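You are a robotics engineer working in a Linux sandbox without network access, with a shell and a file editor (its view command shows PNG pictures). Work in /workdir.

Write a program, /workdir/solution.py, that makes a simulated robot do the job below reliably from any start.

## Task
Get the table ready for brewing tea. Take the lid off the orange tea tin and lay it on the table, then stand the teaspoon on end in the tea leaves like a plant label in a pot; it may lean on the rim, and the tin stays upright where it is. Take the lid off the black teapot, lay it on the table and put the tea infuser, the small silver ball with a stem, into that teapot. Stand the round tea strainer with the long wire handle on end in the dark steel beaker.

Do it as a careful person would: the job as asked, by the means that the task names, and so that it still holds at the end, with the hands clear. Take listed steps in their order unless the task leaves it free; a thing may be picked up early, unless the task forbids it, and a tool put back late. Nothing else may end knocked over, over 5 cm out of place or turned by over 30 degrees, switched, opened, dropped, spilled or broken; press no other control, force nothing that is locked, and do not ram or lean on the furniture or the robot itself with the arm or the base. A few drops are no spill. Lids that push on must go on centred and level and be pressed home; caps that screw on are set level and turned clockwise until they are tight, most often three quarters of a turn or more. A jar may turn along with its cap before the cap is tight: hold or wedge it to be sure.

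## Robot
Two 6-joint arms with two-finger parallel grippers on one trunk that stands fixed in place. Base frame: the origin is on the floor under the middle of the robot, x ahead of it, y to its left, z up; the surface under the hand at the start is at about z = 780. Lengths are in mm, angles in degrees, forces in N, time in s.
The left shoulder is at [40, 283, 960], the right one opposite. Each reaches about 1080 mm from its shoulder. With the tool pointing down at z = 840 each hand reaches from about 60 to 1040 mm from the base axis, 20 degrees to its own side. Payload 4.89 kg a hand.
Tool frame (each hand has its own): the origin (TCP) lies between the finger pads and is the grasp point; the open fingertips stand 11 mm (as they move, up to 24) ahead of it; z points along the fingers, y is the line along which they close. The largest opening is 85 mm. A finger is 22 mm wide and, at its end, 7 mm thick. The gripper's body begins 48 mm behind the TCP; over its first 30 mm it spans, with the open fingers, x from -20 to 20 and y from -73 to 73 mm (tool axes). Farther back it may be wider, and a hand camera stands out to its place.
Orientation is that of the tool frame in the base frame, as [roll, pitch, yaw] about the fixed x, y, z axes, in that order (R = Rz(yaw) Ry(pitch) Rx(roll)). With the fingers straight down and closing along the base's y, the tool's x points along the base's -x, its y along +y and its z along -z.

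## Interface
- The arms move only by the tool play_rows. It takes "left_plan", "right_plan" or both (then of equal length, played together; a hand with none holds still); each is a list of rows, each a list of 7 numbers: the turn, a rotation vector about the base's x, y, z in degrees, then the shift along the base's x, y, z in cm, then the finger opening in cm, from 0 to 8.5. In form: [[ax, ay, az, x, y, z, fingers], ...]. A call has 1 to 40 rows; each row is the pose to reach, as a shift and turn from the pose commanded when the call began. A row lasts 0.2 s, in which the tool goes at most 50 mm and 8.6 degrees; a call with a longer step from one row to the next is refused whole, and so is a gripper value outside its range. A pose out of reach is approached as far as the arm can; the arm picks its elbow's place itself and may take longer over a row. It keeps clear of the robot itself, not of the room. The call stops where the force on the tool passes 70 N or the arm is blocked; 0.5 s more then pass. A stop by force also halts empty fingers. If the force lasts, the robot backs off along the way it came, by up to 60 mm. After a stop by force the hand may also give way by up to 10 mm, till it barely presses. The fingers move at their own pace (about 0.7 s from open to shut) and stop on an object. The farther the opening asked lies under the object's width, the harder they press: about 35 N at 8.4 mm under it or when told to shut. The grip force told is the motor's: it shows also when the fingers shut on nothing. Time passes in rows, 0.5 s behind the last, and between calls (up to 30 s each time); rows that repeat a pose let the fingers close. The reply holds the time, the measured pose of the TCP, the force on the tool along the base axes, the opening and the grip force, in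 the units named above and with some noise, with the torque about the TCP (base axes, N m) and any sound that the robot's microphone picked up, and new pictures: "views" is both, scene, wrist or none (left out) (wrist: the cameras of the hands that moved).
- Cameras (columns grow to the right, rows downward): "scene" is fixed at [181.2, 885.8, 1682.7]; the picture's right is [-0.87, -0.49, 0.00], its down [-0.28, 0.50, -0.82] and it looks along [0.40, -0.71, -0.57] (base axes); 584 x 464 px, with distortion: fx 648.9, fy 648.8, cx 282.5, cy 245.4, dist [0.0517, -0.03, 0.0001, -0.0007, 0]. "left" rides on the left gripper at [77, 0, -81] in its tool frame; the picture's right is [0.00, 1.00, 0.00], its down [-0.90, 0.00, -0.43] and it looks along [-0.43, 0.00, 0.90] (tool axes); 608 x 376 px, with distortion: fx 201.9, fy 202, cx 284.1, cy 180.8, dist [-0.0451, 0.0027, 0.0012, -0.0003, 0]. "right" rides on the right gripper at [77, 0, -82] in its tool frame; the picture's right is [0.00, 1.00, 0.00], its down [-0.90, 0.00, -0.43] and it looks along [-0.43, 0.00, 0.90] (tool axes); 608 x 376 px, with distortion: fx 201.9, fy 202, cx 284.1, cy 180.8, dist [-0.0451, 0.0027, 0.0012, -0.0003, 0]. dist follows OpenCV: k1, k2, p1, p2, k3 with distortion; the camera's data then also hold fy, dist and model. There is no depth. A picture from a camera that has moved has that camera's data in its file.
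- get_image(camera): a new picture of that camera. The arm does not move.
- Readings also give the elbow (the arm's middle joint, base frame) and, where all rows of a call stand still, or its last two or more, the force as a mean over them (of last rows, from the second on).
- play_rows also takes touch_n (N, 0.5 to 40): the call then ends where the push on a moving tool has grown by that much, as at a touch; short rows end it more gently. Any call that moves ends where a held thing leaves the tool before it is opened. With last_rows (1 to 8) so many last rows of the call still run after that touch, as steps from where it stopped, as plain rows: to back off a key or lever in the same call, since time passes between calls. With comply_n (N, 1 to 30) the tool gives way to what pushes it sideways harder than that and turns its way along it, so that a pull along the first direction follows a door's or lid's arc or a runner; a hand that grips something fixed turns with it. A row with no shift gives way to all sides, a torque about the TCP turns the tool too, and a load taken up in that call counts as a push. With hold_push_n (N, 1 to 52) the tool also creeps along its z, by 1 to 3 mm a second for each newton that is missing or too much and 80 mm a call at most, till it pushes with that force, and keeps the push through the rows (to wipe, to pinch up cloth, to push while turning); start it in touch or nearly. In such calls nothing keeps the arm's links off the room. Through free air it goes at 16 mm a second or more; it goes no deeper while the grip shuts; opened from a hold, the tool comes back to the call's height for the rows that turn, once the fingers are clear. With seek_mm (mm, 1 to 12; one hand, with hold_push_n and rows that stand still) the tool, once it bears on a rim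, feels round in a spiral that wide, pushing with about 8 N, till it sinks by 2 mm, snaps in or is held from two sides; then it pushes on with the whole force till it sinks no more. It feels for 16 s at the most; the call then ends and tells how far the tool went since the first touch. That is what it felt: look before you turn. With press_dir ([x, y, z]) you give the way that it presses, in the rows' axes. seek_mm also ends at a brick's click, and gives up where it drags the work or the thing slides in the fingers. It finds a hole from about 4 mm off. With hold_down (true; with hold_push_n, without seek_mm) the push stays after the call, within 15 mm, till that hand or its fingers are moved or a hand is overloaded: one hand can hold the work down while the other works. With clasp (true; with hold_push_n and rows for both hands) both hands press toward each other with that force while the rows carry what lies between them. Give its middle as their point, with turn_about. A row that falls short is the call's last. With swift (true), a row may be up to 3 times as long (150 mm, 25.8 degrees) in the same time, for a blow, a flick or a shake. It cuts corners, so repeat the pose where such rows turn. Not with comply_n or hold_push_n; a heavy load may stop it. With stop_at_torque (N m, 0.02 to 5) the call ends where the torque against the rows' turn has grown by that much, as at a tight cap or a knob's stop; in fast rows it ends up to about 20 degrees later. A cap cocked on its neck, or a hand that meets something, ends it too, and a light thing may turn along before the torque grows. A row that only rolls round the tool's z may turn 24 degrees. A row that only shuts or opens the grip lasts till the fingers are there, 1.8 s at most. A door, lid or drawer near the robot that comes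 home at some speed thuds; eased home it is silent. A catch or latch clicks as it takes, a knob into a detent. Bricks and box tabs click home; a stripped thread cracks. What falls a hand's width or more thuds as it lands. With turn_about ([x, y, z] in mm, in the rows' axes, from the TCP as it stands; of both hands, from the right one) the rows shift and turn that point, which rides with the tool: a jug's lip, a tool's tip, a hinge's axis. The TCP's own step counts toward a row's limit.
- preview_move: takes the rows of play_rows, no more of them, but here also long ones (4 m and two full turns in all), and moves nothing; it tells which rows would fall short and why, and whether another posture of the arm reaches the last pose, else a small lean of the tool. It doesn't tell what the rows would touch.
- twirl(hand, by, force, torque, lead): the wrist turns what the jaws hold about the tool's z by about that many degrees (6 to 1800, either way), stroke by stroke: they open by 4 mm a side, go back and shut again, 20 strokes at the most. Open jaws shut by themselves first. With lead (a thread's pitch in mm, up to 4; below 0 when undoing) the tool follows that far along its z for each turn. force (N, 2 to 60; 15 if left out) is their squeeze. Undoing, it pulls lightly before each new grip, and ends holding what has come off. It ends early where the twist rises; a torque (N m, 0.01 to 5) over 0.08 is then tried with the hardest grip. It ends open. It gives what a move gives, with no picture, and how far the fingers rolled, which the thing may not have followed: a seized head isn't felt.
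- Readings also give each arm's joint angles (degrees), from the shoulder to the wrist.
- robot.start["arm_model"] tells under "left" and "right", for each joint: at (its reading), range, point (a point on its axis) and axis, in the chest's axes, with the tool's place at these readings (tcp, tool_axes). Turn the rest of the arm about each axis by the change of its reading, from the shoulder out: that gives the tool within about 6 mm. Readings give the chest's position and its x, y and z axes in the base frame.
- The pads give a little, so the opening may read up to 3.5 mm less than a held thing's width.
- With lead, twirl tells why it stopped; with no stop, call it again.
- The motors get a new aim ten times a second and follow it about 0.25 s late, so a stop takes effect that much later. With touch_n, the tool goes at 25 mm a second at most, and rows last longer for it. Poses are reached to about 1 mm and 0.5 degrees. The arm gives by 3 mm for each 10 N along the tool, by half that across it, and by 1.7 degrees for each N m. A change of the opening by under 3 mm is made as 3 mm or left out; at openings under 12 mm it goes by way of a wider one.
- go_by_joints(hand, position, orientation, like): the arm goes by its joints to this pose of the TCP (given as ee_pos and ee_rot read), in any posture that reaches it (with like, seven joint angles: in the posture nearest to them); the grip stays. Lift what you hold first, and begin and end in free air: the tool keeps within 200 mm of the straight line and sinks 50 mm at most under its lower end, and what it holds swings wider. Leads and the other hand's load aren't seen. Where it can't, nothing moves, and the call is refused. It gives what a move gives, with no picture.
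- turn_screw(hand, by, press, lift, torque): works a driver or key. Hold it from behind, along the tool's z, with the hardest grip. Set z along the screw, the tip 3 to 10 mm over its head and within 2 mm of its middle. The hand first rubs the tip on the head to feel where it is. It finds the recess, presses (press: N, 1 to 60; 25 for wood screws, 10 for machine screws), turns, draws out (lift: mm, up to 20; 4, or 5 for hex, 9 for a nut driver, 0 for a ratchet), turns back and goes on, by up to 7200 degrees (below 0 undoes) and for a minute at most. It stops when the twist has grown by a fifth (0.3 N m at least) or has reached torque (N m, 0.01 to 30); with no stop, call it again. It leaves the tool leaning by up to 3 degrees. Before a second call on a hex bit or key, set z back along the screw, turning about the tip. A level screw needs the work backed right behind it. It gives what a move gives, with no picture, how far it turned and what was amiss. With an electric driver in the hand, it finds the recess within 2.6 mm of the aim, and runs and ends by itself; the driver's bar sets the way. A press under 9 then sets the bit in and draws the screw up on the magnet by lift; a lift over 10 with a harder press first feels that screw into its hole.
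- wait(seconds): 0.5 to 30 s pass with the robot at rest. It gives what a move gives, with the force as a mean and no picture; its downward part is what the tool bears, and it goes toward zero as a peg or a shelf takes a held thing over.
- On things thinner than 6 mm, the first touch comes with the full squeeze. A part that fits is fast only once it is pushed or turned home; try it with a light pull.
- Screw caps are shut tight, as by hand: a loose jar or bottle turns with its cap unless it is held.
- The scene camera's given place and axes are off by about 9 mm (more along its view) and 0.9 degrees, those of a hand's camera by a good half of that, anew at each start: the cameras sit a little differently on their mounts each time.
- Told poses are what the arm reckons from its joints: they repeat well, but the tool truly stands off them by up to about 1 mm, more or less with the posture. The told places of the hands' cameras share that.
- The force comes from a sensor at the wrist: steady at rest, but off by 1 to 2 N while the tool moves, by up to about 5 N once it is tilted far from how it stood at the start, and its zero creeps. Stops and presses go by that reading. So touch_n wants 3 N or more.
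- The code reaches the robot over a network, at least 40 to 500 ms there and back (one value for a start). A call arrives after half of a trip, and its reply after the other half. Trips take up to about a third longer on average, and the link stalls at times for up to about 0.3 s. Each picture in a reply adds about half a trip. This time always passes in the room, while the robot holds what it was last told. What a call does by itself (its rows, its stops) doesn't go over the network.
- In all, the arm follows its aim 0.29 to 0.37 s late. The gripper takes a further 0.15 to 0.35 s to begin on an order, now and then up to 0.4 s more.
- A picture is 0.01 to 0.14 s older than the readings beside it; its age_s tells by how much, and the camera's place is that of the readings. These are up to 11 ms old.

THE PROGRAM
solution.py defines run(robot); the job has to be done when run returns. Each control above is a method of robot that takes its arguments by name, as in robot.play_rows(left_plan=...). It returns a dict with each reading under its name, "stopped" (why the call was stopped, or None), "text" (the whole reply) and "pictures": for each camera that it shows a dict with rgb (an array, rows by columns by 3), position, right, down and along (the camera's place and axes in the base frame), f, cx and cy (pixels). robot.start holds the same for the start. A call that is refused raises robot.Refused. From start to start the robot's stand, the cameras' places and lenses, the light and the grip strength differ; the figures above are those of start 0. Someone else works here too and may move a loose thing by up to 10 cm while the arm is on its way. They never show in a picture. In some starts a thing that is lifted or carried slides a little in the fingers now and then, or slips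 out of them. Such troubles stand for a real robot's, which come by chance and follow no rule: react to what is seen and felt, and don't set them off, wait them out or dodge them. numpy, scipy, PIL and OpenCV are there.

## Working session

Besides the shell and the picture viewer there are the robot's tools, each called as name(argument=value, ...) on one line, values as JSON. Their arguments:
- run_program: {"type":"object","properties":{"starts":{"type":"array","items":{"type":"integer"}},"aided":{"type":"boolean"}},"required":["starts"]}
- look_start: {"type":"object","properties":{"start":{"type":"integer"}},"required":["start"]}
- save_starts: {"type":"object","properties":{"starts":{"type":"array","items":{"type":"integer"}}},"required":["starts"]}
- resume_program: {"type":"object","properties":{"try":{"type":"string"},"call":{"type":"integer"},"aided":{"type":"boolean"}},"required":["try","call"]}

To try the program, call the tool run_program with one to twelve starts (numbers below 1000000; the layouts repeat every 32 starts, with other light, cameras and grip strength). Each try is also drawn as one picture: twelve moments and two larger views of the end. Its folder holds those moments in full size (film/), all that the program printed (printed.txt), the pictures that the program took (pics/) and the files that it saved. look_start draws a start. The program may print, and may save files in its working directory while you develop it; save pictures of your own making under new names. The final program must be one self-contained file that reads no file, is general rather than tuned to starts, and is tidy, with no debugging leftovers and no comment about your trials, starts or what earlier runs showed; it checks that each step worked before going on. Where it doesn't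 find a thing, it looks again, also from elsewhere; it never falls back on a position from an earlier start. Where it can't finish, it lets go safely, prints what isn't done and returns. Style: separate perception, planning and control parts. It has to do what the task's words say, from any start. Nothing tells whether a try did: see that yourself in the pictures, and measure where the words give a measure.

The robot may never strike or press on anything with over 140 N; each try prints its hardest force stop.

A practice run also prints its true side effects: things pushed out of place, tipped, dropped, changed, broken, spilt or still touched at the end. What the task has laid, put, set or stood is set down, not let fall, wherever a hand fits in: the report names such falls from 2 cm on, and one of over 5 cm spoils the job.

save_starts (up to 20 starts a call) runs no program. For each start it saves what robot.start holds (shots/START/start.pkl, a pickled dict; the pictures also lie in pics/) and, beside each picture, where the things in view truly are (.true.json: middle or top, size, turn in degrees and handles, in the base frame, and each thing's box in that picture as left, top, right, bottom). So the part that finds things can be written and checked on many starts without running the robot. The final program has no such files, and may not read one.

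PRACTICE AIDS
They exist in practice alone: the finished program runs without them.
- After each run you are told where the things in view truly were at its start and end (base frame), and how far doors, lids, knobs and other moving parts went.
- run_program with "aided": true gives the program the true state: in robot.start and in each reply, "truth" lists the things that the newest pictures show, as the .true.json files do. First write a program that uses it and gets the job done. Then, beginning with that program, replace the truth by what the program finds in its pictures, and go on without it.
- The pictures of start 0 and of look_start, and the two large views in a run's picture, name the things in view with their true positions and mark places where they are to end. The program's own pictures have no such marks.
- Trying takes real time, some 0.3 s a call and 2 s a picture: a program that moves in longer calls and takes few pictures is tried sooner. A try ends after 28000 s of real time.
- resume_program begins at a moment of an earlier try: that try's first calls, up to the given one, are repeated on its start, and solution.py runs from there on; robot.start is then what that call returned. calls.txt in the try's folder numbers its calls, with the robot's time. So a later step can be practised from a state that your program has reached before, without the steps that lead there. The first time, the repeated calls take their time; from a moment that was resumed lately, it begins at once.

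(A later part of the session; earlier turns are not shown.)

```bash
cd /workdir; mkdir -p dev; cat > dev/common.py <<'E'
import pickle, json, numpy as np, cv2
def load(s):
    d=pickle.load(open(f'/workdir/shots/{s}/start.pkl','rb'))
    t={}
    for c in ('scene','left','right'):
        for th in json.load(open(f'/workdir/shots/{s}/pics/000_{c}.true.json'))['things']:
            t.setdefault(th['name'],th)
    return d,t
E
cd dev; python3 -c "
from common import *
for s in range(32):
    d,t=load(s)
    print(s, 'L',d['left_ee_pos'],d['left_ee_rot'],'R',d['right_ee_pos'], 'scene',d['pictures']['scene']['position'],d['pictures']['scene']['f'], d['pictures']['left']['f'],d['pictures']['left']['rgb'].shape)
    for n,th in sorted(t.items()):
        print('    ',n,th.get('centre',th.get('top')),th['size'],th['yaw'],th.get('handles',''))
"
python3 -c "
from common import *
for k in range(2):
    ims=[]
    for s in range(16*k,16*k+16):
        d,t=load(s); im=cv2.resize(d['pictures']['scene']['rgb'],(500,400),interpolation=cv2.INTER_AREA).copy()
        cv2.putText(im,str(s),(5,25),0,0.9,(255,0,0),2); ims.append(im)
    m=np.vstack([np.hstack(ims[i*4:i*4+4]) for i in range(4)])
    cv2.imwrite(f'm{k}.png',m[...,::-1])
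"
```

```text
0 L [517.1, 216.6, 1181.4] [180.0, 0.0, -180.0] R [459.9, -115.2, 1191.3] scene [ 181.2  885.8 1682.7] 648.9 201.9 (376, 608, 3)
     beaker [800.0, 300.0, 784.0] [42.0, 42.0] -90.0 
     slab table guest end [920.0, 0.0, 780.0] [1700.0, 920.0] -90.0 
     tea infuser [650.0, -150.0, 835.0] [42.0, 42.0, 110.0] -90.0 
     tea strainer [630.0, 20.0, 804.0] [184.0, 65.0, 47.0] 0.0 [[590.0, 20.0, 794.0]]
     tea tin [880.0, 150.0, 836.0] [74.0, 74.0, 113.0] -90.0 
     teapot lid [830.0, -150.0, 896.0] [77.0, 77.0, 36.0] -90.0 [[830.0, -150.0, 910.0]]
     teaspoon [710.0, 180.0, 787.0] [140.0, 29.0, 14.0] 90.0 [[710.0, 161.0, 787.0]]
1 L [561.9, 231.4, 1134.6] [-180.0, -0.1, -180.0] R [525.7, -194.5, 1139.2] scene [ 108.1  599.9 1417.6] 648.9 201.9 (376, 608, 3)
     beaker [700.0, 300.0, 784.0] [42.0, 42.0] -90.0 
     dark teapot [730.0, -147.0, 833.0] [227.0, 126.0, 107.0] -90.0 [[730.0, -256.0, 841.0]]
     lid [780.0, 150.0, 887.0] [82.0, 82.0, 18.0] -90.0 
     slab table guest end [820.0, 0.0, 780.0] [1700.0, 920.0] -90.0 
     steel beaker [700.0, 300.0, 833.0] [77.0, 75.0, 105.0] -90.0 
     tea infuser [550.0, -150.0, 835.0] [42.0, 42.0, 110.0] -90.0 
     tea strainer [530.0, 20.0, 804.0] [184.0, 65.0, 47.0] 0.0 [[490.0, 20.0, 794.0]]
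     tea tin [780.0, 150.0, 836.0] [74.0, 74.0, 113.0] -90.0 
     teapot lid [730.0, -150.0, 896.0] [77.0, 77.0, 36.0] -90.0 [[730.0, -150.0, 910.0]]
     teaspoon [610.0, 180.0, 787.0] [140.0, 29.0, 14.0] 90.0 [[610.0, 160.0, 787.0]]
2 L [501.9, 250.3, 1161.1] [-179.9, 0.1, -180.0] R [553.6, -234.9, 1146.3] scene [ 357.6  665.6 1447.2] 504.7 201.9 (376, 608, 3)
     beaker [750.0, 300.0, 784.0] [42.0, 42.0] -90.0 
     dark teapot [780.0, -147.0, 833.0] [227.0, 126.0, 107.0] -90.0 [[780.0, -256.0, 841.0]]
     lid [830.0, 150.0, 887.0] [82.0, 82.0, 18.0] -90.0 
     slab table guest end [870.0, 0.0, 780.0] [1700.0, 920.0] -90.0 
     steel beaker [750.0, 300.0, 833.0] [77.0, 75.0, 105.0] -90.0 
     tea infuser [600.0, -150.0, 835.0] [42.0, 42.0, 110.0] -90.0 
     tea strainer [580.0, 20.0, 804.0] [184.0, 65.0, 47.0] 0.0 [[540.0, 20.0, 794.0]]
     tea tin [830.0, 150.0, 836.0] [74.0, 74.0, 113.0] -90.0 
     teapot lid [780.0, -150.0, 896.0] [77.0, 77.0, 36.0] -90.0 [[780.0, -150.0, 910.0]]
     teaspoon [660.0, 180.0, 787.0] [140.0, 29.0, 14.0] 90.0 [[660.0, 160.0, 787.0]]
3 L [605.8, 286.3, 1135.6] [180.0, 0.0, 179.9] R [534.4, -168.0, 1179.3] scene [ 251.4  755.6 1165.5] 648.9 201.9 (376, 608, 3)
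     beaker [800.0, 300.0, 784.0] [42.0, 42.0] -90.0 
     lid [880.0, 150.0, 887.0] [82.0, 82.0, 18.0] -90.0 
     slab table guest end [920.0, 0.0, 780.0] [1700.0, 920.0] -90.0 
     steel beaker [800.0, 300.0, 833.0] [77.0, 75.0, 105.0] -90.0 
     tea infuser [650.0, -150.0, 835.0] [42.0, 42.0, 110.0] -90.0 
     tea strainer [630.0, 20.0, 804.0] [184.0, 65.0, 47.0] 0.0 [[590.0, 20.0, 794.0]]
     tea tin [880.0, 150.0, 836.0] [74.0, 74.0, 113.0] -90.0 
     teapot lid [830.0, -150.0, 896.0] [77.0, 77.0, 36.0] -90.0 [[830.0, -150.0, 910.0]]
     teaspoon [710.0, 180.0, 787.0] [140.0, 29.0, 14.0] 90.0 [[710.0, 160.0, 787.0]]
4 L [492.3, 268.0, 1132.7] [180.0, -0.1, -180.0] R [533.3, -173.5, 1167.5] scene [ 114.1  578.9 1456.5] 648.9 201.9 (376, 608, 3)
     beaker [700.0, 300.0, 784.0] [42.0, 42.0] -90.0 
     dark teapot [730.0, -147.0, 833.0] [227.0, 126.0, 107.0] -90.0 [[730.0, -255.0, 841.0]]
     lid [780.0, 150.0, 887.0] [82.0, 82.0, 18.0] -90.0 
     slab table guest end [820.0, 0.0, 780.0] [1700.0, 920.0] -90.0 
     steel beaker [700.0, 300.0, 833.0] [77.0, 75.0, 105.0] -90.0 
     tea infuser [550.0, -150.0, 835.0] [42.0, 42.0, 110.0] -90.0 
     tea strainer [530.0, 20.0, 804.0] [184.0, 65.0, 47.0] 0.0 [[490.0, 20.0, 794.0]]
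     tea tin [780.0, 150.0, 836.0] [74.0, 74.0, 113.0] -90.0 
     teapot lid [730.0, -150.0, 896.0] [77.0, 77.0, 36.0] -90.0 [[730.0, -150.0, 910.0]]
     teaspoon [610.0, 180.0, 787.0] [140.0, 29.0, 14.0] 90.0 [[610.0, 161.0, 787.0]]
5 L [589.5, 331.1, 1120.0] [179.9, 0.1, 179.8] R [575.8, -209.8, 1114.6] scene [ 196.4  628.6 1414.6] 648.9 201.9 (376, 608, 3)
     beaker [750.0, 300.0, 784.0] [42.0, 42.0] -90.0 
     dark teapot [780.0, -147.0, 833.0] [227.0, 126.0, 107.0] -90.0 [[780.0, -256.0, 841.0]]
     lid [830.0, 150.0, 887.0] [82.0, 82.0, 18.0] -90.0 
     slab table guest end [870.0, 0.0, 780.0] [1700.0, 920.0] -90.0 
     steel beaker [750.0, 300.0, 833.0] [77.0, 75.0, 105.0] -90.0 
     tea infuser [600.0, -150.0, 835.0] [42.0, 42.0, 110.0] -90.0 
     tea strainer [580.0, 20.0, 804.0] [184.0, 65.0, 47.0] 0.0 [[540.0, 20.0, 794.0]]
     tea tin [830.0, 150.0, 836.0] [74.0, 74.0, 113.0] -90.0 
     teapot lid [780.0, -150.0, 896.0] [77.0, 77.0, 36.0] -90.0 [[780.0, -150.0, 910.0]]
     teaspoon [660.0, 180.0, 787.0] [140.0, 29.0, 14.0] 90.0 [[660.0, 160.0, 787.0]]
6 L [507.6, 237.9, 1153.3] [180.0, 0.0, 180.0] R [532.8, -174.9, 1190.3] scene [ 450.1  624.5 1562.4] 517.5 201.9 (376, 608, 3)
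     beaker [800.0, 300.0, 784.0] [42.0, 42.0] -90.0 
     slab table guest end [920.0, 0.0, 780.0] [1700.0, 920.0] -90.0 
     steel beaker [800.0, 300.0, 833.0] [77.0, 75.0, 105.0] -90.0 
     tea infuser [650.0, -150.0, 835.0] [42.0, 42.0, 110.0] -90.0 
     tea strainer [630.0, 20.0, 804.0] [184.0, 65.0, 47.0] 0.0 [[590.0, 20.0, 794.0]]
     tea tin [880.0, 150.0, 836.0] [74.0, 74.0, 113.0] -90.0 
     teapot lid [830.0, -150.0, 896.0] [77.0, 77.0, 36.0] -90.0 [[830.0, -150.0, 910.0]]
     teaspoon [710.0, 180.0, 787.0] [140.0, 29.0, 14.0] 90.0 [[710.0, 160.0, 787.0]]
7 L [626.4, 356.5, 1129.5] [-180.0, 0.0, -180.0] R [517.5, -215.0, 1197.1] scene [ 276.   472.3 1658.5] 565.1 201.9 (376, 608, 3)
     beaker [700.0, 300.0, 784.0] [42.0, 42.0] -90.0 
     dark teapot [730.0, -147.0, 833.0] [227.0, 126.0, 107.0] -90.0 [[730.0, -256.0, 841.0]]
     lid [780.0, 150.0, 887.0] [82.0, 82.0, 18.0] -90.0 
     slab table guest end [820.0, 0.0, 780.0] [1700.0, 920.0] -90.0 
     steel beaker [700.0, 300.0, 833.0] [77.0, 75.0, 105.0] -90.0 
     tea infuser [550.0, -150.0, 835.0] [42.0, 42.0, 110.0] -90.0 
     tea strainer [530.0, 20.0, 804.0] [184.0, 65.0, 47.0] 0.0 [[490.0, 20.0, 794.0]]
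     tea tin [780.0, 150.0, 836.0] [74.0, 74.0, 113.0] -90.0 
     teapot lid [730.0, -150.0, 896.0] [77.0, 77.0, 36.0] -90.0 [[730.0, -150.0, 910.0]]
     teaspoon [610.0, 180.0, 787.0] [140.0, 29.0, 14.0] 90.0 [[610.0, 160.0, 787.0]]
8 L [591.8, 315.7, 1152.3] [180.0, 0.0, 180.0] R [450.3, -150.2, 1199.3] scene [ 303.3  145.2 1755.8] 561.7 201.9 (376, 608, 3)
     beaker [750.0, 300.0, 784.0] [42.0, 42.0] -90.0 
     lid [830.0, 150.0, 887.0] [82.0, 82.0, 18.0] -90.0 
     slab table guest end [870.0, 0.0, 780.0] [1700.0, 920.0] -90.0 
     steel beaker [750.0, 300.0, 833.0] [77.0, 75.0, 105.0] -90.0 
     tea infuser [600.0, -150.0, 835.0] [42.0, 42.0, 110.0] -90.0 
     tea strainer [580.0, 20.0, 804.0] [184.0, 65.0, 47.0] 0.0 [[540.0, 20.0, 794.0]]
     tea tin [830.0, 150.0, 836.0] [74.0, 74.0, 113.0] -90.0 
     teapot lid [780.0, -150.0, 896.0] [77.0, 77.0, 36.0] -90.0 [[780.0, -150.0, 910.0]]
     teaspoon [660.0, 180.0, 787.0] [140.0, 29.0, 14.0] 90.0 [[660.0, 161.0, 787.0]]
9 L [641.8, 281.3, 1114.1] [180.0, 0.0, 179.9] R [521.4, -205.3, 1184.6] scene [ 430.2   99.8 1780.3] 518.2 201.9 (376, 608, 3)
     beaker [800.0, 300.0, 784.0] [42.0, 42.0] -90.0 
     lid [880.0, 150.0, 887.0] [82.0, 82.0, 18.0] -90.0 
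     slab table guest end [920.0, 0.0, 780.0] [1700.0, 920.0] -90.0 
     steel beaker [800.0, 300.0, 833.0] [77.0, 75.0, 105.0] -90.0 
     tea infuser [650.0, -150.0, 835.0] [42.0, 42.0, 110.0] -90.0 
     tea strainer [630.0, 20.0, 804.0] [184.0, 65.0, 47.0] 0.0 [[590.0, 20.0, 794.0]]
     tea tin [880.0, 150.0, 836.0] [74.0, 74.0, 113.0] -90.0 
     teapot lid [830.0, -150.0, 896.0] [77.0, 77.0, 36.0] -90.0 [[830.0, -150.0, 910.0]]
     teaspoon [710.0, 180.0, 787.0] [140.0, 29.0, 14.0] 90.0 [[710.0, 160.0, 787.0]]
10 L [609.7, 337.0, 1123.7] [180.0, -0.1, 179.9] R [520.6, -207.1, 1147.1] scene [ 204.4  411.6 1650.2] 571.8 201.9 (376, 608, 3)
     beaker [700.0, 300.0, 784.0] [42.0, 42.0] -90.0 
     dark teapot [730.0, -147.0, 833.0] [227.0, 126.0, 107.0] -90.0 [[730.0, -256.0, 841.0]]
     lid [780.0, 150.0, 887.0] [82.0, 82.0, 18.0] -90.0 
     slab table guest end [820.0, 0.0, 780.0] [1700.0, 920.0] -90.0 
     steel beaker [700.0, 300.0, 833.0] [77.0, 75.0, 105.0] -90.0 
     tea infuser [550.0, -150.0, 835.0] [42.0, 42.0, 110.0] -90.0 
     tea strainer [530.0, 20.0, 804.0] [184.0, 65.0, 47.0] 0.0 [[490.0, 20.0, 794.0]]
     tea tin [780.0, 150.0, 836.0] [74.0, 74.0, 113.0] -90.0 
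     teapot lid [730.0, -150.0, 896.0] [77.0, 77.0, 36.0] -90.0 [[730.0, -150.0, 910.0]]
     teaspoon [610.0, 180.0, 787.0] [140.0, 29.0, 14.0] 90.0 [[610.0, 160.0, 787.0]]
11 L [614.0, 303.3, 1156.2] [180.0, -0.1, -179.9] R [458.6, -123.4, 1177.5] scene [ -273.5 -1304.8  2272.9] 648.9 201.9 (376, 608, 3)
     beaker [750.0, 300.0, 784.0] [42.0, 42.0] -90.0 
     lid [830.0, 150.0, 887.0] [82.0, 82.0, 18.0] -90.0 
     slab table guest end [870.0, 0.0, 780.0] [1700.0, 920.0] -90.0 
     steel beaker [750.0, 300.0, 833.0] [77.0, 75.0, 105.0] -90.0 
     tea infuser [600.0, -150.0, 835.0] [42.0, 42.0, 110.0] -90.0 
     tea strainer [580.0, 20.0, 804.0] [184.0, 65.0, 47.0] 0.0 [[540.0, 20.0, 794.0]]
     tea tin [830.0, 150.0, 836.0] [74.0, 74.0, 113.0] -90.0 
     teapot lid [780.0, -150.0, 896.0] [77.0, 77.0, 36.0] -90.0 [[780.0, -150.0, 910.0]]
     teaspoon [660.0, 180.0, 787.0] [140.0, 29.0, 14.0] 90.0 [[660.0, 161.0, 787.0]]
12 L [509.2, 234.9, 1119.7] [180.0, 0.0, -180.0] R [553.0, -233.7, 1191.6] scene [ 469.   727.4 1383.4] 500.1 201.9 (376, 608, 3)
     beaker [800.0, 300.0, 784.0] [42.0, 42.0] -90.0 
     lid [880.0, 150.0, 887.0] [82.0, 82.0, 18.0] -90.0 
     steel beaker [800.0, 300.0, 833.0] [77.0, 75.0, 105.0] -90.0 
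     tea infuser [650.0, -150.0, 835.0] [42.0, 42.0, 110.0] -90.0 
     tea strainer [630.0, 20.0, 804.0] [184.0, 65.0, 47.0] 0.0 [[590.0, 20.0, 794.0]]
     tea tin [880.0, 150.0, 836.0] [74.0, 74.0, 113.0] -90.0 
     teapot lid [830.0, -150.0, 896.0] [77.0, 77.0, 36.0] -90.0 [[830.0, -150.0, 910.0]]
     teaspoon [710.0, 180.0, 787.0] [140.0, 29.0, 14.0] 90.0 [[710.0, 160.0, 787.0]]
13 L [509.3, 234.1, 1201.2] [-180.0, 0.0, 180.0] R [532.5, -175.6, 1135.6] scene [ 250.1  642.7 1492.6] 648.9 201.9 (376, 608, 3)
     beaker [700.0, 300.0, 784.0] [42.0, 42.0] -90.0 
     dark teapot [730.0, -147.0, 833.0] [227.0, 126.0, 107.0] -90.0 [[730.0, -255.0, 841.0]]
     lid [780.0, 150.0, 887.0] [82.0, 82.0, 18.0] -90.0 
     slab table guest end [820.0, 0.0, 780.0] [1700.0, 920.0] -90.0 
     steel beaker [700.0, 300.0, 833.0] [77.0, 75.0, 105.0] -90.0 
     tea infuser [550.0, -150.0, 835.0] [42.0, 42.0, 110.0] -90.0 
     tea strainer [530.0, 20.0, 804.0] [184.0, 65.0, 47.0] 0.0 [[490.0, 20.0, 794.0]]
     tea tin [780.0, 150.0, 836.0] [74.0, 74.0, 113.0] -90.0 
     teapot lid [730.0, -150.0, 896.0] [77.0, 77.0, 36.0] -90.0 [[730.0, -150.0, 910.0]]
     teaspoon [610.0, 180.0, 787.0] [140.0, 29.0, 14.0] 90.0 [[610.0, 161.0, 787.0]]
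14 L [512.4, 227.9, 1187.7] [180.0, 0.0, -180.0] R [455.0, -133.9, 1188.1] scene [ 230.4  658.3 1419.2] 648.9 201.9 (376, 608, 3)
     beaker [750.0, 300.0, 784.0] [42.0, 42.0] -90.0 
     lid [830.0, 150.0, 887.0] [82.0, 82.0, 18.0] -90.0 
     slab table guest end [870.0, 0.0, 780.0] [1700.0, 920.0] -90.0 
     steel beaker [750.0, 300.0, 833.0] [77.0, 75.0, 105.0] -90.0 
     tea infuser [600.0, -150.0, 835.0] [42.0, 42.0, 110.0] -90.0 
     tea strainer [580.0, 20.0, 804.0] [184.0, 65.0, 47.0] 0.0 [[540.0, 20.0, 794.0]]
     tea tin [830.0, 150.0, 836.0] [74.0, 74.0, 113.0] -90.0 
     teapot lid [780.0, -150.0, 896.0] [77.0, 77.0, 36.0] -90.0 [[780.0, -150.0, 910.0]]
     teaspoon [660.0, 180.0, 787.0] [140.0, 29.0, 14.0] 90.0 [[660.0, 161.0, 787.0]]
15 L [509.5, 233.8, 1207.3] [-180.0, 0.0, 179.9] R [598.1, -216.6, 1149.7] scene [ 202.4  647.  1417.7] 608.4 201.9 (376, 608, 3)
     beaker [700.0, 300.0, 784.0] [42.0, 42.0] -90.0 
     dark teapot [730.0, -147.0, 833.0] [227.0, 126.0, 107.0] -90.0 [[730.0, -256.0, 841.0]]
     lid [780.0, 150.0, 887.0] [82.0, 82.0, 18.0] -90.0 
     slab table guest end [820.0, 0.0, 780.0] [1700.0, 920.0] -90.0 
     steel beaker [700.0, 300.0, 833.0] [77.0, 75.0, 105.0] -90.0 
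     tea infuser [550.0, -150.0, 835.0] [42.0, 42.0, 110.0] -90.0 
     tea strainer [530.0, 20.0, 804.0] [184.0, 65.0, 47.0] 0.0 [[490.0, 20.0, 794.0]]
     tea tin [780.0, 150.0, 836.0] [74.0, 74.0, 113.0] -90.0 
     teapot lid [730.0, -150.0, 896.0] [77.0, 77.0, 36.0] -90.0 [[730.0, -150.0, 910.0]]
     teaspoon [610.0, 180.0, 787.0] [140.0, 29.0, 14.0] 90.0 [[610.0, 160.0, 787.0]]
16 L [570.0, 224.0, 1126.0] [-180.0, 0.1, -179.9] R [522.0, -204.5, 1193.0] scene [  34.  1045.3 1217.3] 648.9 201.9 (376, 608, 3)
     beaker [750.0, 300.0, 784.0] [42.0, 42.0] -90.0 
     lid [830.0, 150.0, 887.0] [82.0, 82.0, 18.0] -90.0 
     slab table guest end [870.0, 0.0, 780.0] [1700.0, 920.0] -90.0 
     steel beaker [750.0, 300.0, 833.0] [77.0, 75.0, 105.0] -90.0 
     tea infuser [600.0, -150.0, 835.0] [42.0, 42.0, 110.0] -90.0 
     tea strainer [580.0, 20.0, 804.0] [184.0, 65.0, 47.0] 0.0 [[540.0, 20.0, 794.0]]
     tea tin [830.0, 150.0, 836.0] [74.0, 74.0, 113.0] -90.0 
     teapot lid [780.0, -150.0, 896.0] [77.0, 77.0, 36.0] -90.0 [[780.0, -150.0, 910.0]]
     teaspoon [660.0, 180.0, 787.0] [140.0, 29.0, 14.0] 90.0 [[660.0, 160.0, 787.0]]
17 L [520.8, 207.2, 1167.9] [180.0, 0.0, 179.9] R [536.9, -160.3, 1175.3] scene [ 251.2  703.  1412.3] 595.5 201.9 (376, 608, 3)
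     beaker [700.0, 300.0, 784.0] [42.0, 42.0] -90.0 
     dark teapot [730.0, -147.0, 833.0] [227.0, 126.0, 107.0] -90.0 [[730.0, -256.0, 841.0]]
     lid [780.0, 150.0, 887.0] [82.0, 82.0, 18.0] -90.0 
     slab table guest end [820.0, 0.0, 780.0] [1700.0, 920.0] -90.0 
     steel beaker [700.0, 300.0, 833.0] [77.0, 75.0, 105.0] -90.0 
     tea infuser [550.0, -150.0, 835.0] [42.0, 42.0, 110.0] -90.0 
     tea strainer [530.0, 20.0, 804.0] [184.0, 65.0, 47.0] 0.0 [[490.0, 20.0, 794.0]]
     tea tin [780.0, 150.0, 836.0] [74.0, 74.0, 113.0] -90.0 
     teapot lid [730.0, -150.0, 896.0] [77.0, 77.0, 36.0] -90.0 [[730.0, -150.0, 910.0]]
     teaspoon [610.0, 180.0, 787.0] [140.0, 29.0, 14.0] 90.0 [[610.0, 160.0, 787.0]]
18 L [488.3, 275.3, 1153.8] [180.0, 0.0, 180.0] R [524.4, -198.3, 1181.1] scene [ 102.6 -511.4 1270.9] 648.9 201.9 (376, 608, 3)
     beaker [750.0, 300.0, 784.0] [42.0, 42.0] -90.0 
     dark teapot [780.0, -147.0, 833.0] [227.0, 126.0, 107.0] -90.0 [[780.0, -256.0, 841.0]]
     lid [830.0, 150.0, 887.0] [82.0, 82.0, 18.0] -90.0 
     steel beaker [750.0, 300.0, 833.0] [77.0, 75.0, 105.0] -90.0 
     tea infuser [600.0, -150.0, 835.0] [42.0, 42.0, 110.0] -90.0 
     tea strainer [580.0, 20.0, 804.0] [184.0, 65.0, 47.0] 0.0 [[540.0, 20.0, 794.0]]
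     tea tin [830.0, 150.0, 836.0] [74.0, 74.0, 113.0] -90.0 
     teapot lid [780.0, -150.0, 896.0] [77.0, 77.0, 36.0] -90.0 [[780.0, -150.0, 910.0]]
     teaspoon [660.0, 180.0, 787.0] [140.0, 29.0, 14.0] 90.0 [[660.0, 160.0, 787.0]]
19 L [600.7, 289.7, 1128.5] [179.9, 0.1, 179.9] R [509.2, -234.0, 1192.6] scene [ 254.2 -554.2 1407.5] 648.9 201.9 (376, 608, 3)
     beaker [750.0, 300.0, 784.0] [42.0, 42.0] -90.0 
     lid [830.0, 150.0, 887.0] [82.0, 82.0, 18.0] -90.0 
     slab table guest end [870.0, 0.0, 780.0] [1700.0, 920.0] -90.0 
     steel beaker [750.0, 300.0, 833.0] [77.0, 75.0, 105.0] -90.0 
     tea infuser [600.0, -150.0, 835.0] [42.0, 42.0, 110.0] -90.0 
     tea strainer [580.0, 20.0, 804.0] [184.0, 65.0, 47.0] 0.0 [[540.0, 20.0, 794.0]]
     tea tin [830.0, 150.0, 836.0] [74.0, 74.0, 113.0] -90.0 
     teapot lid [780.0, -150.0, 896.0] [77.0, 77.0, 36.0] -90.0 [[780.0, -150.0, 910.0]]
     teaspoon [660.0, 180.0, 787.0] [140.0, 29.0, 14.0] 90.0 [[660.0, 160.0, 787.0]]
20 L [491.0, 270.5, 1144.6] [-180.0, 0.2, 179.8] R [606.4, -253.6, 1108.5] scene [  -2.8  793.7 2221.7] 648.9 201.9 (376, 608, 3)
     beaker [750.0, 300.0, 784.0] [42.0, 42.0] -90.0 
     dark teapot [780.0, -147.0, 833.0] [227.0, 126.0, 107.0] -90.0 [[780.0, -256.0, 841.0]]
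     lid [830.0, 150.0, 887.0] [82.0, 82.0, 18.0] -90.0 
     slab table guest end [870.0, 0.0, 780.0] [1700.0, 920.0] -90.0 
     steel beaker [750.0, 300.0, 833.0] [77.0, 75.0, 105.0] -90.0 
     tea infuser [600.0, -150.0, 835.0] [42.0, 42.0, 110.0] -90.0 
     tea strainer [580.0, 20.0, 804.0] [184.0, 65.0, 47.0] 0.0 [[540.0, 20.0, 794.0]]
     tea tin [830.0, 150.0, 836.0] [74.0, 74.0, 113.0] -90.0 
     teapot lid [780.0, -150.0, 896.0] [77.0, 77.0, 36.0] -90.0 [[780.0, -150.0, 910.0]]
     teaspoon [660.0, 180.0, 787.0] [140.0, 29.0, 14.0] 90.0 [[660.0, 160.0, 787.0]]
21 L [474.4, 298.3, 1158.4] [179.7, 0.2, -180.0] R [518.8, -212.3, 1143.8] scene [ 188.8 -563.3 1313.9] 648.9 201.9 (376, 608, 3)
     beaker [750.0, 300.0, 784.0] [42.0, 42.0] -90.0 
     dark teapot [780.0, -147.0, 833.0] [227.0, 126.0, 107.0] -90.0 [[780.0, -256.0, 841.0]]
     steel beaker [750.0, 300.0, 833.0] [77.0, 75.0, 105.0] -90.0 
     tea infuser [600.0, -150.0, 835.0] [42.0, 42.0, 110.0] -90.0 
     tea strainer [580.0, 20.0, 804.0] [184.0, 65.0, 47.0] 0.0 [[540.0, 20.0, 794.0]]
     tea tin [830.0, 150.0, 836.0] [74.0, 74.0, 113.0] -90.0 
     teapot lid [780.0, -150.0, 896.0] [77.0, 77.0, 36.0] -90.0 [[780.0, -150.0, 910.0]]
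     teaspoon [660.0, 180.0, 787.0] [140.0, 29.0, 14.0] 90.0 [[660.0, 160.0, 787.0]]
22 L [510.3, 231.6, 1170.7] [180.0, 0.0, -180.0] R [528.1, -188.0, 1176.1] scene [  38.5 -764.1 1591.6] 648.9 201.9 (376, 608, 3)
     beaker [750.0, 300.0, 784.0] [42.0, 42.0] -90.0 
     dark teapot [780.0, -147.0, 833.0] [227.0, 126.0, 107.0] -90.0 [[780.0, -256.0, 841.0]]
     lid [830.0, 150.0, 887.0] [82.0, 82.0, 18.0] -90.0 
     slab table guest end [870.0, 0.0, 780.0] [1700.0, 920.0] -90.0 
     steel beaker [750.0, 300.0, 833.0] [77.0, 75.0, 105.0] -90.0 
     tea infuser [600.0, -150.0, 835.0] [42.0, 42.0, 110.0] -90.0 
     tea strainer [580.0, 20.0, 804.0] [184.0, 65.0, 47.0] 0.0 [[540.0, 20.0, 794.0]]
     tea tin [830.0, 150.0, 836.0] [74.0, 74.0, 113.0] -90.0 
     teapot lid [780.0, -150.0, 896.0] [77.0, 77.0, 36.0] -90.0 [[780.0, -150.0, 910.0]]
     teaspoon [660.0, 180.0, 787.0] [140.0, 29.0, 14.0] 90.0 [[660.0, 160.0, 787.0]]
23 L [483.8, 283.6, 1200.5] [180.0, 0.0, -180.0] R [614.2, -265.9, 1132.1] scene [ 328.8  -15.1 1768. ] 563.6 201.9 (376, 608, 3)
     beaker [750.0, 300.0, 784.0] [42.0, 42.0] -90.0 
     dark teapot [780.0, -147.0, 833.0] [227.0, 126.0, 107.0] -90.0 [[780.0, -256.0, 841.0]]
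     slab table guest end [870.0, 0.0, 780.0] [1700.0, 920.0] -90.0 
     tea infuser [600.0, -150.0, 835.0] [42.0, 42.0, 110.0] -90.0 
     tea strainer [580.0, 20.0, 804.0] [184.0, 65.0, 47.0] 0.0 [[540.0, 20.0, 794.0]]
     tea tin [830.0, 150.0, 836.0] [74.0, 74.0, 113.0] -90.0 
     teapot lid [780.0, -150.0, 896.0] [77.0, 77.0, 36.0] -90.0 [[780.0, -150.0, 910.0]]
     teaspoon [660.0, 180.0, 787.0] [140.0, 29.0, 14.0] 90.0 [[660.0, 160.0, 787.0]]
24 L [650.4, 369.4, 1099.9] [-180.0, 0.0, -180.0] R [545.2, -129.9, 1098.1] scene [ 216.5  706.3 1403.9] 648.9 201.9 (376, 608, 3)
     beaker [750.0, 300.0, 784.0] [42.0, 42.0] -90.0 
     dark teapot [780.0, -147.0, 833.0] [227.0, 126.0, 107.0] -90.0 [[780.0, -256.0, 841.0]]
     guest teapot [780.0, -150.0, 787.0] [65.0, 65.0] -90.0 
     lid [830.0, 150.0, 887.0] [82.0, 82.0, 18.0] -90.0 
     slab table guest end [870.0, 0.0, 780.0] [1700.0, 920.0] -90.0 
     steel beaker [750.0, 300.0, 833.0] [77.0, 75.0, 105.0] -90.0 
     tea infuser [600.0, -150.0, 835.0] [42.0, 42.0, 110.0] -90.0 
     tea strainer [580.0, 20.0, 804.0] [184.0, 65.0, 47.0] 0.0 [[540.0, 20.0, 794.0]]
     tea tin [830.0, 150.0, 836.0] [74.0, 74.0, 113.0] -90.0 
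     teapot lid [780.0, -150.0, 896.0] [77.0, 77.0, 36.0] -90.0 [[780.0, -150.0, 910.0]]
     teaspoon [660.0, 180.0, 787.0] [140.0, 29.0, 14.0] 90.0 [[660.0, 160.0, 787.0]]
25 L [505.7, 241.8, 1168.4] [179.9, 0.1, 180.0] R [596.3, -177.5, 1133.9] scene [ 319.6  698.7 1432.1] 532.7 201.9 (376, 608, 3)
     beaker [750.0, 300.0, 784.0] [42.0, 42.0] -90.0 
     dark teapot [780.0, -147.0, 833.0] [227.0, 126.0, 107.0] -90.0 [[780.0, -256.0, 841.0]]
     lid [830.0, 150.0, 887.0] [82.0, 82.0, 18.0] -90.0 
     slab table guest end [870.0, 0.0, 780.0] [1700.0, 920.0] -90.0 
     steel beaker [750.0, 300.0, 833.0] [77.0, 75.0, 105.0] -90.0 
     tea infuser [600.0, -150.0, 835.0] [42.0, 42.0, 110.0] -90.0 
     tea strainer [580.0, 20.0, 804.0] [184.0, 65.0, 47.0] 0.0 [[540.0, 20.0, 794.0]]
     tea tin [830.0, 150.0, 836.0] [74.0, 74.0, 113.0] -90.0 
     teapot lid [780.0, -150.0, 896.0] [77.0, 77.0, 36.0] -90.0 [[780.0, -150.0, 910.0]]
     teaspoon [660.0, 180.0, 787.0] [140.0, 29.0, 14.0] 90.0 [[660.0, 160.0, 787.0]]
26 L [539.8, 286.1, 1198.3] [-180.0, 0.1, -180.0] R [532.7, -175.2, 1127.6] scene [  81.1  655.4 1204.8] 648.9 201.9 (376, 608, 3)
     beaker [750.0, 300.0, 784.0] [42.0, 42.0] -90.0 
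     dark teapot [780.0, -147.0, 833.0] [227.0, 126.0, 107.0] -90.0 [[780.0, -255.0, 841.0]]
     lid [830.0, 150.0, 887.0] [82.0, 82.0, 18.0] -90.0 
     slab table guest end [870.0, 0.0, 780.0] [1700.0, 920.0] -90.0 
     steel beaker [750.0, 300.0, 833.0] [77.0, 75.0, 105.0] -90.0 
     tea infuser [600.0, -150.0, 835.0] [42.0, 42.0, 110.0] -90.0 
     tea strainer [580.0, 20.0, 804.0] [184.0, 65.0, 47.0] 0.0 [[540.0, 20.0, 794.0]]
     tea tin [830.0, 150.0, 836.0] [74.0, 74.0, 113.0] -90.0 
     teapot lid [780.0, -150.0, 896.0] [77.0, 77.0, 36.0] -90.0 [[780.0, -150.0, 910.0]]
     teaspoon [660.0, 180.0, 787.0] [140.0, 29.0, 14.0] 90.0 [[660.0, 161.0, 787.0]]
27 L [505.0, 243.2, 1182.1] [180.0, 0.0, -180.0] R [457.1, -126.6, 1202.6] scene [ -12.5 -710.9 1611.3] 648.9 201.9 (376, 608, 3)
     beaker [750.0, 300.0, 784.0] [42.0, 42.0] -90.0 
     lid [830.0, 150.0, 887.0] [82.0, 82.0, 18.0] -90.0 
     slab table guest end [870.0, 0.0, 780.0] [1700.0, 920.0] -90.0 
     steel beaker [750.0, 300.0, 833.0] [77.0, 75.0, 105.0] -90.0 
     tea infuser [600.0, -150.0, 835.0] [42.0, 42.0, 110.0] -90.0 
     tea strainer [580.0, 20.0, 804.0] [184.0, 65.0, 47.0] 0.0 [[540.0, 20.0, 794.0]]
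     tea tin [830.0, 150.0, 836.0] [74.0, 74.0, 113.0] -90.0 
     teapot lid [780.0, -150.0, 896.0] [77.0, 77.0, 36.0] -90.0 [[780.0, -150.0, 910.0]]
     teaspoon [660.0, 180.0, 787.0] [140.0, 29.0, 14.0] 90.0 [[660.0, 161.0, 787.0]]
28 L [574.7, 307.4, 1111.3] [180.0, 0.0, 180.0] R [542.3, -142.9, 1115.5] scene [ 346.8  -23.  1771.2] 555.5 201.9 (376, 608, 3)
     beaker [750.0, 300.0, 784.0] [42.0, 42.0] -90.0 
     dark teapot [780.0, -147.0, 833.0] [227.0, 126.0, 107.0] -90.0 [[780.0, -255.0, 841.0]]
     lid [830.0, 150.0, 887.0] [82.0, 82.0, 18.0] -90.0 
     slab table guest end [870.0, 0.0, 780.0] [1700.0, 920.0] -90.0 
     steel beaker [750.0, 300.0, 833.0] [77.0, 75.0, 105.0] -90.0 
     tea infuser [600.0, -150.0, 835.0] [42.0, 42.0, 110.0] -90.0 
     tea strainer [580.0, 20.0, 804.0] [184.0, 65.0, 47.0] 0.0 [[540.0, 20.0, 794.0]]
     tea tin [830.0, 150.0, 836.0] [74.0, 74.0, 113.0] -90.0 
     teapot lid [780.0, -150.0, 896.0] [77.0, 77.0, 36.0] -90.0 [[780.0, -150.0, 910.0]]
     teaspoon [660.0, 180.0, 787.0] [140.0, 29.0, 14.0] 90.0 [[660.0, 161.0, 787.0]]
29 L [609.0, 340.9, 1149.2] [180.0, 0.0, 180.0] R [593.0, -252.6, 1135.6] scene [ 307.6  682.  1388.7] 585.0 201.9 (376, 608, 3)
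     beaker [750.0, 300.0, 784.0] [42.0, 42.0] -90.0 
     dark teapot [780.0, -147.0, 833.0] [227.0, 126.0, 107.0] -90.0 [[780.0, -256.0, 841.0]]
     lid [830.0, 150.0, 887.0] [82.0, 82.0, 18.0] -90.0 
     slab table guest end [870.0, 0.0, 780.0] [1700.0, 920.0] -90.0 
     steel beaker [750.0, 300.0, 833.0] [77.0, 75.0, 105.0] -90.0 
     tea infuser [600.0, -150.0, 835.0] [42.0, 42.0, 110.0] -90.0 
     tea strainer [580.0, 20.0, 804.0] [184.0, 65.0, 47.0] 0.0 [[540.0, 20.0, 794.0]]
     tea tin [830.0, 150.0, 836.0] [74.0, 74.0, 113.0] -90.0 
     teapot lid [780.0, -150.0, 896.0] [77.0, 77.0, 36.0] -90.0 [[780.0, -150.0, 910.0]]
     teaspoon [660.0, 180.0, 787.0] [140.0, 29.0, 14.0] 90.0 [[660.0, 160.0, 787.0]]
30 L [514.1, 223.2, 1142.4] [-180.0, -0.1, -180.0] R [521.0, -208.6, 1198.2] scene [  44.7 -772.7 1586.7] 648.9 201.9 (376, 608, 3)
     beaker [750.0, 300.0, 784.0] [42.0, 42.0] -90.0 
     lid [830.0, 150.0, 887.0] [82.0, 82.0, 18.0] -90.0 
     slab table guest end [870.0, 0.0, 780.0] [1700.0, 920.0] -90.0 
     steel beaker [750.0, 300.0, 833.0] [77.0, 75.0, 105.0] -90.0 
     tea infuser [600.0, -150.0, 835.0] [42.0, 42.0, 110.0] -90.0 
     tea strainer [580.0, 20.0, 804.0] [184.0, 65.0, 47.0] 0.0 [[540.0, 20.0, 794.0]]
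     tea tin [830.0, 150.0, 836.0] [74.0, 74.0, 113.0] -90.0 
     teapot lid [780.0, -150.0, 896.0] [77.0, 77.0, 36.0] -90.0 [[780.0, -150.0, 910.0]]
     teaspoon [660.0, 180.0, 787.0] [140.0, 29.0, 14.0] 90.0 [[660.0, 160.0, 787.0]]
31 L [606.5, 264.9, 1115.3] [180.0, 0.1, 179.9] R [512.5, -227.4, 1192.5] scene [ 226.5 -599.6 1291.6] 648.9 201.9 (376, 608, 3)
     beaker [750.0, 300.0, 784.0] [42.0, 42.0] -90.0 
     lid [830.0, 150.0, 887.0] [82.0, 82.0, 18.0] -90.0 
     steel beaker [750.0, 300.0, 833.0] [77.0, 75.0, 105.0] -90.0 
     tea infuser [600.0, -150.0, 835.0] [42.0, 42.0, 110.0] -90.0 
     tea strainer [580.0, 20.0, 804.0] [184.0, 65.0, 47.0] 0.0 [[540.0, 20.0, 794.0]]
     tea tin [830.0, 150.0, 836.0] [74.0, 74.0, 113.0] -90.0 
     teapot lid [780.0, -150.0, 896.0] [77.0, 77.0, 36.0] -90.0 [[780.0, -150.0, 910.0]]
     teaspoon [660.0, 180.0, 787.0] [140.0, 29.0, 14.0] 90.0 [[660.0, 160.0, 787.0]]
```

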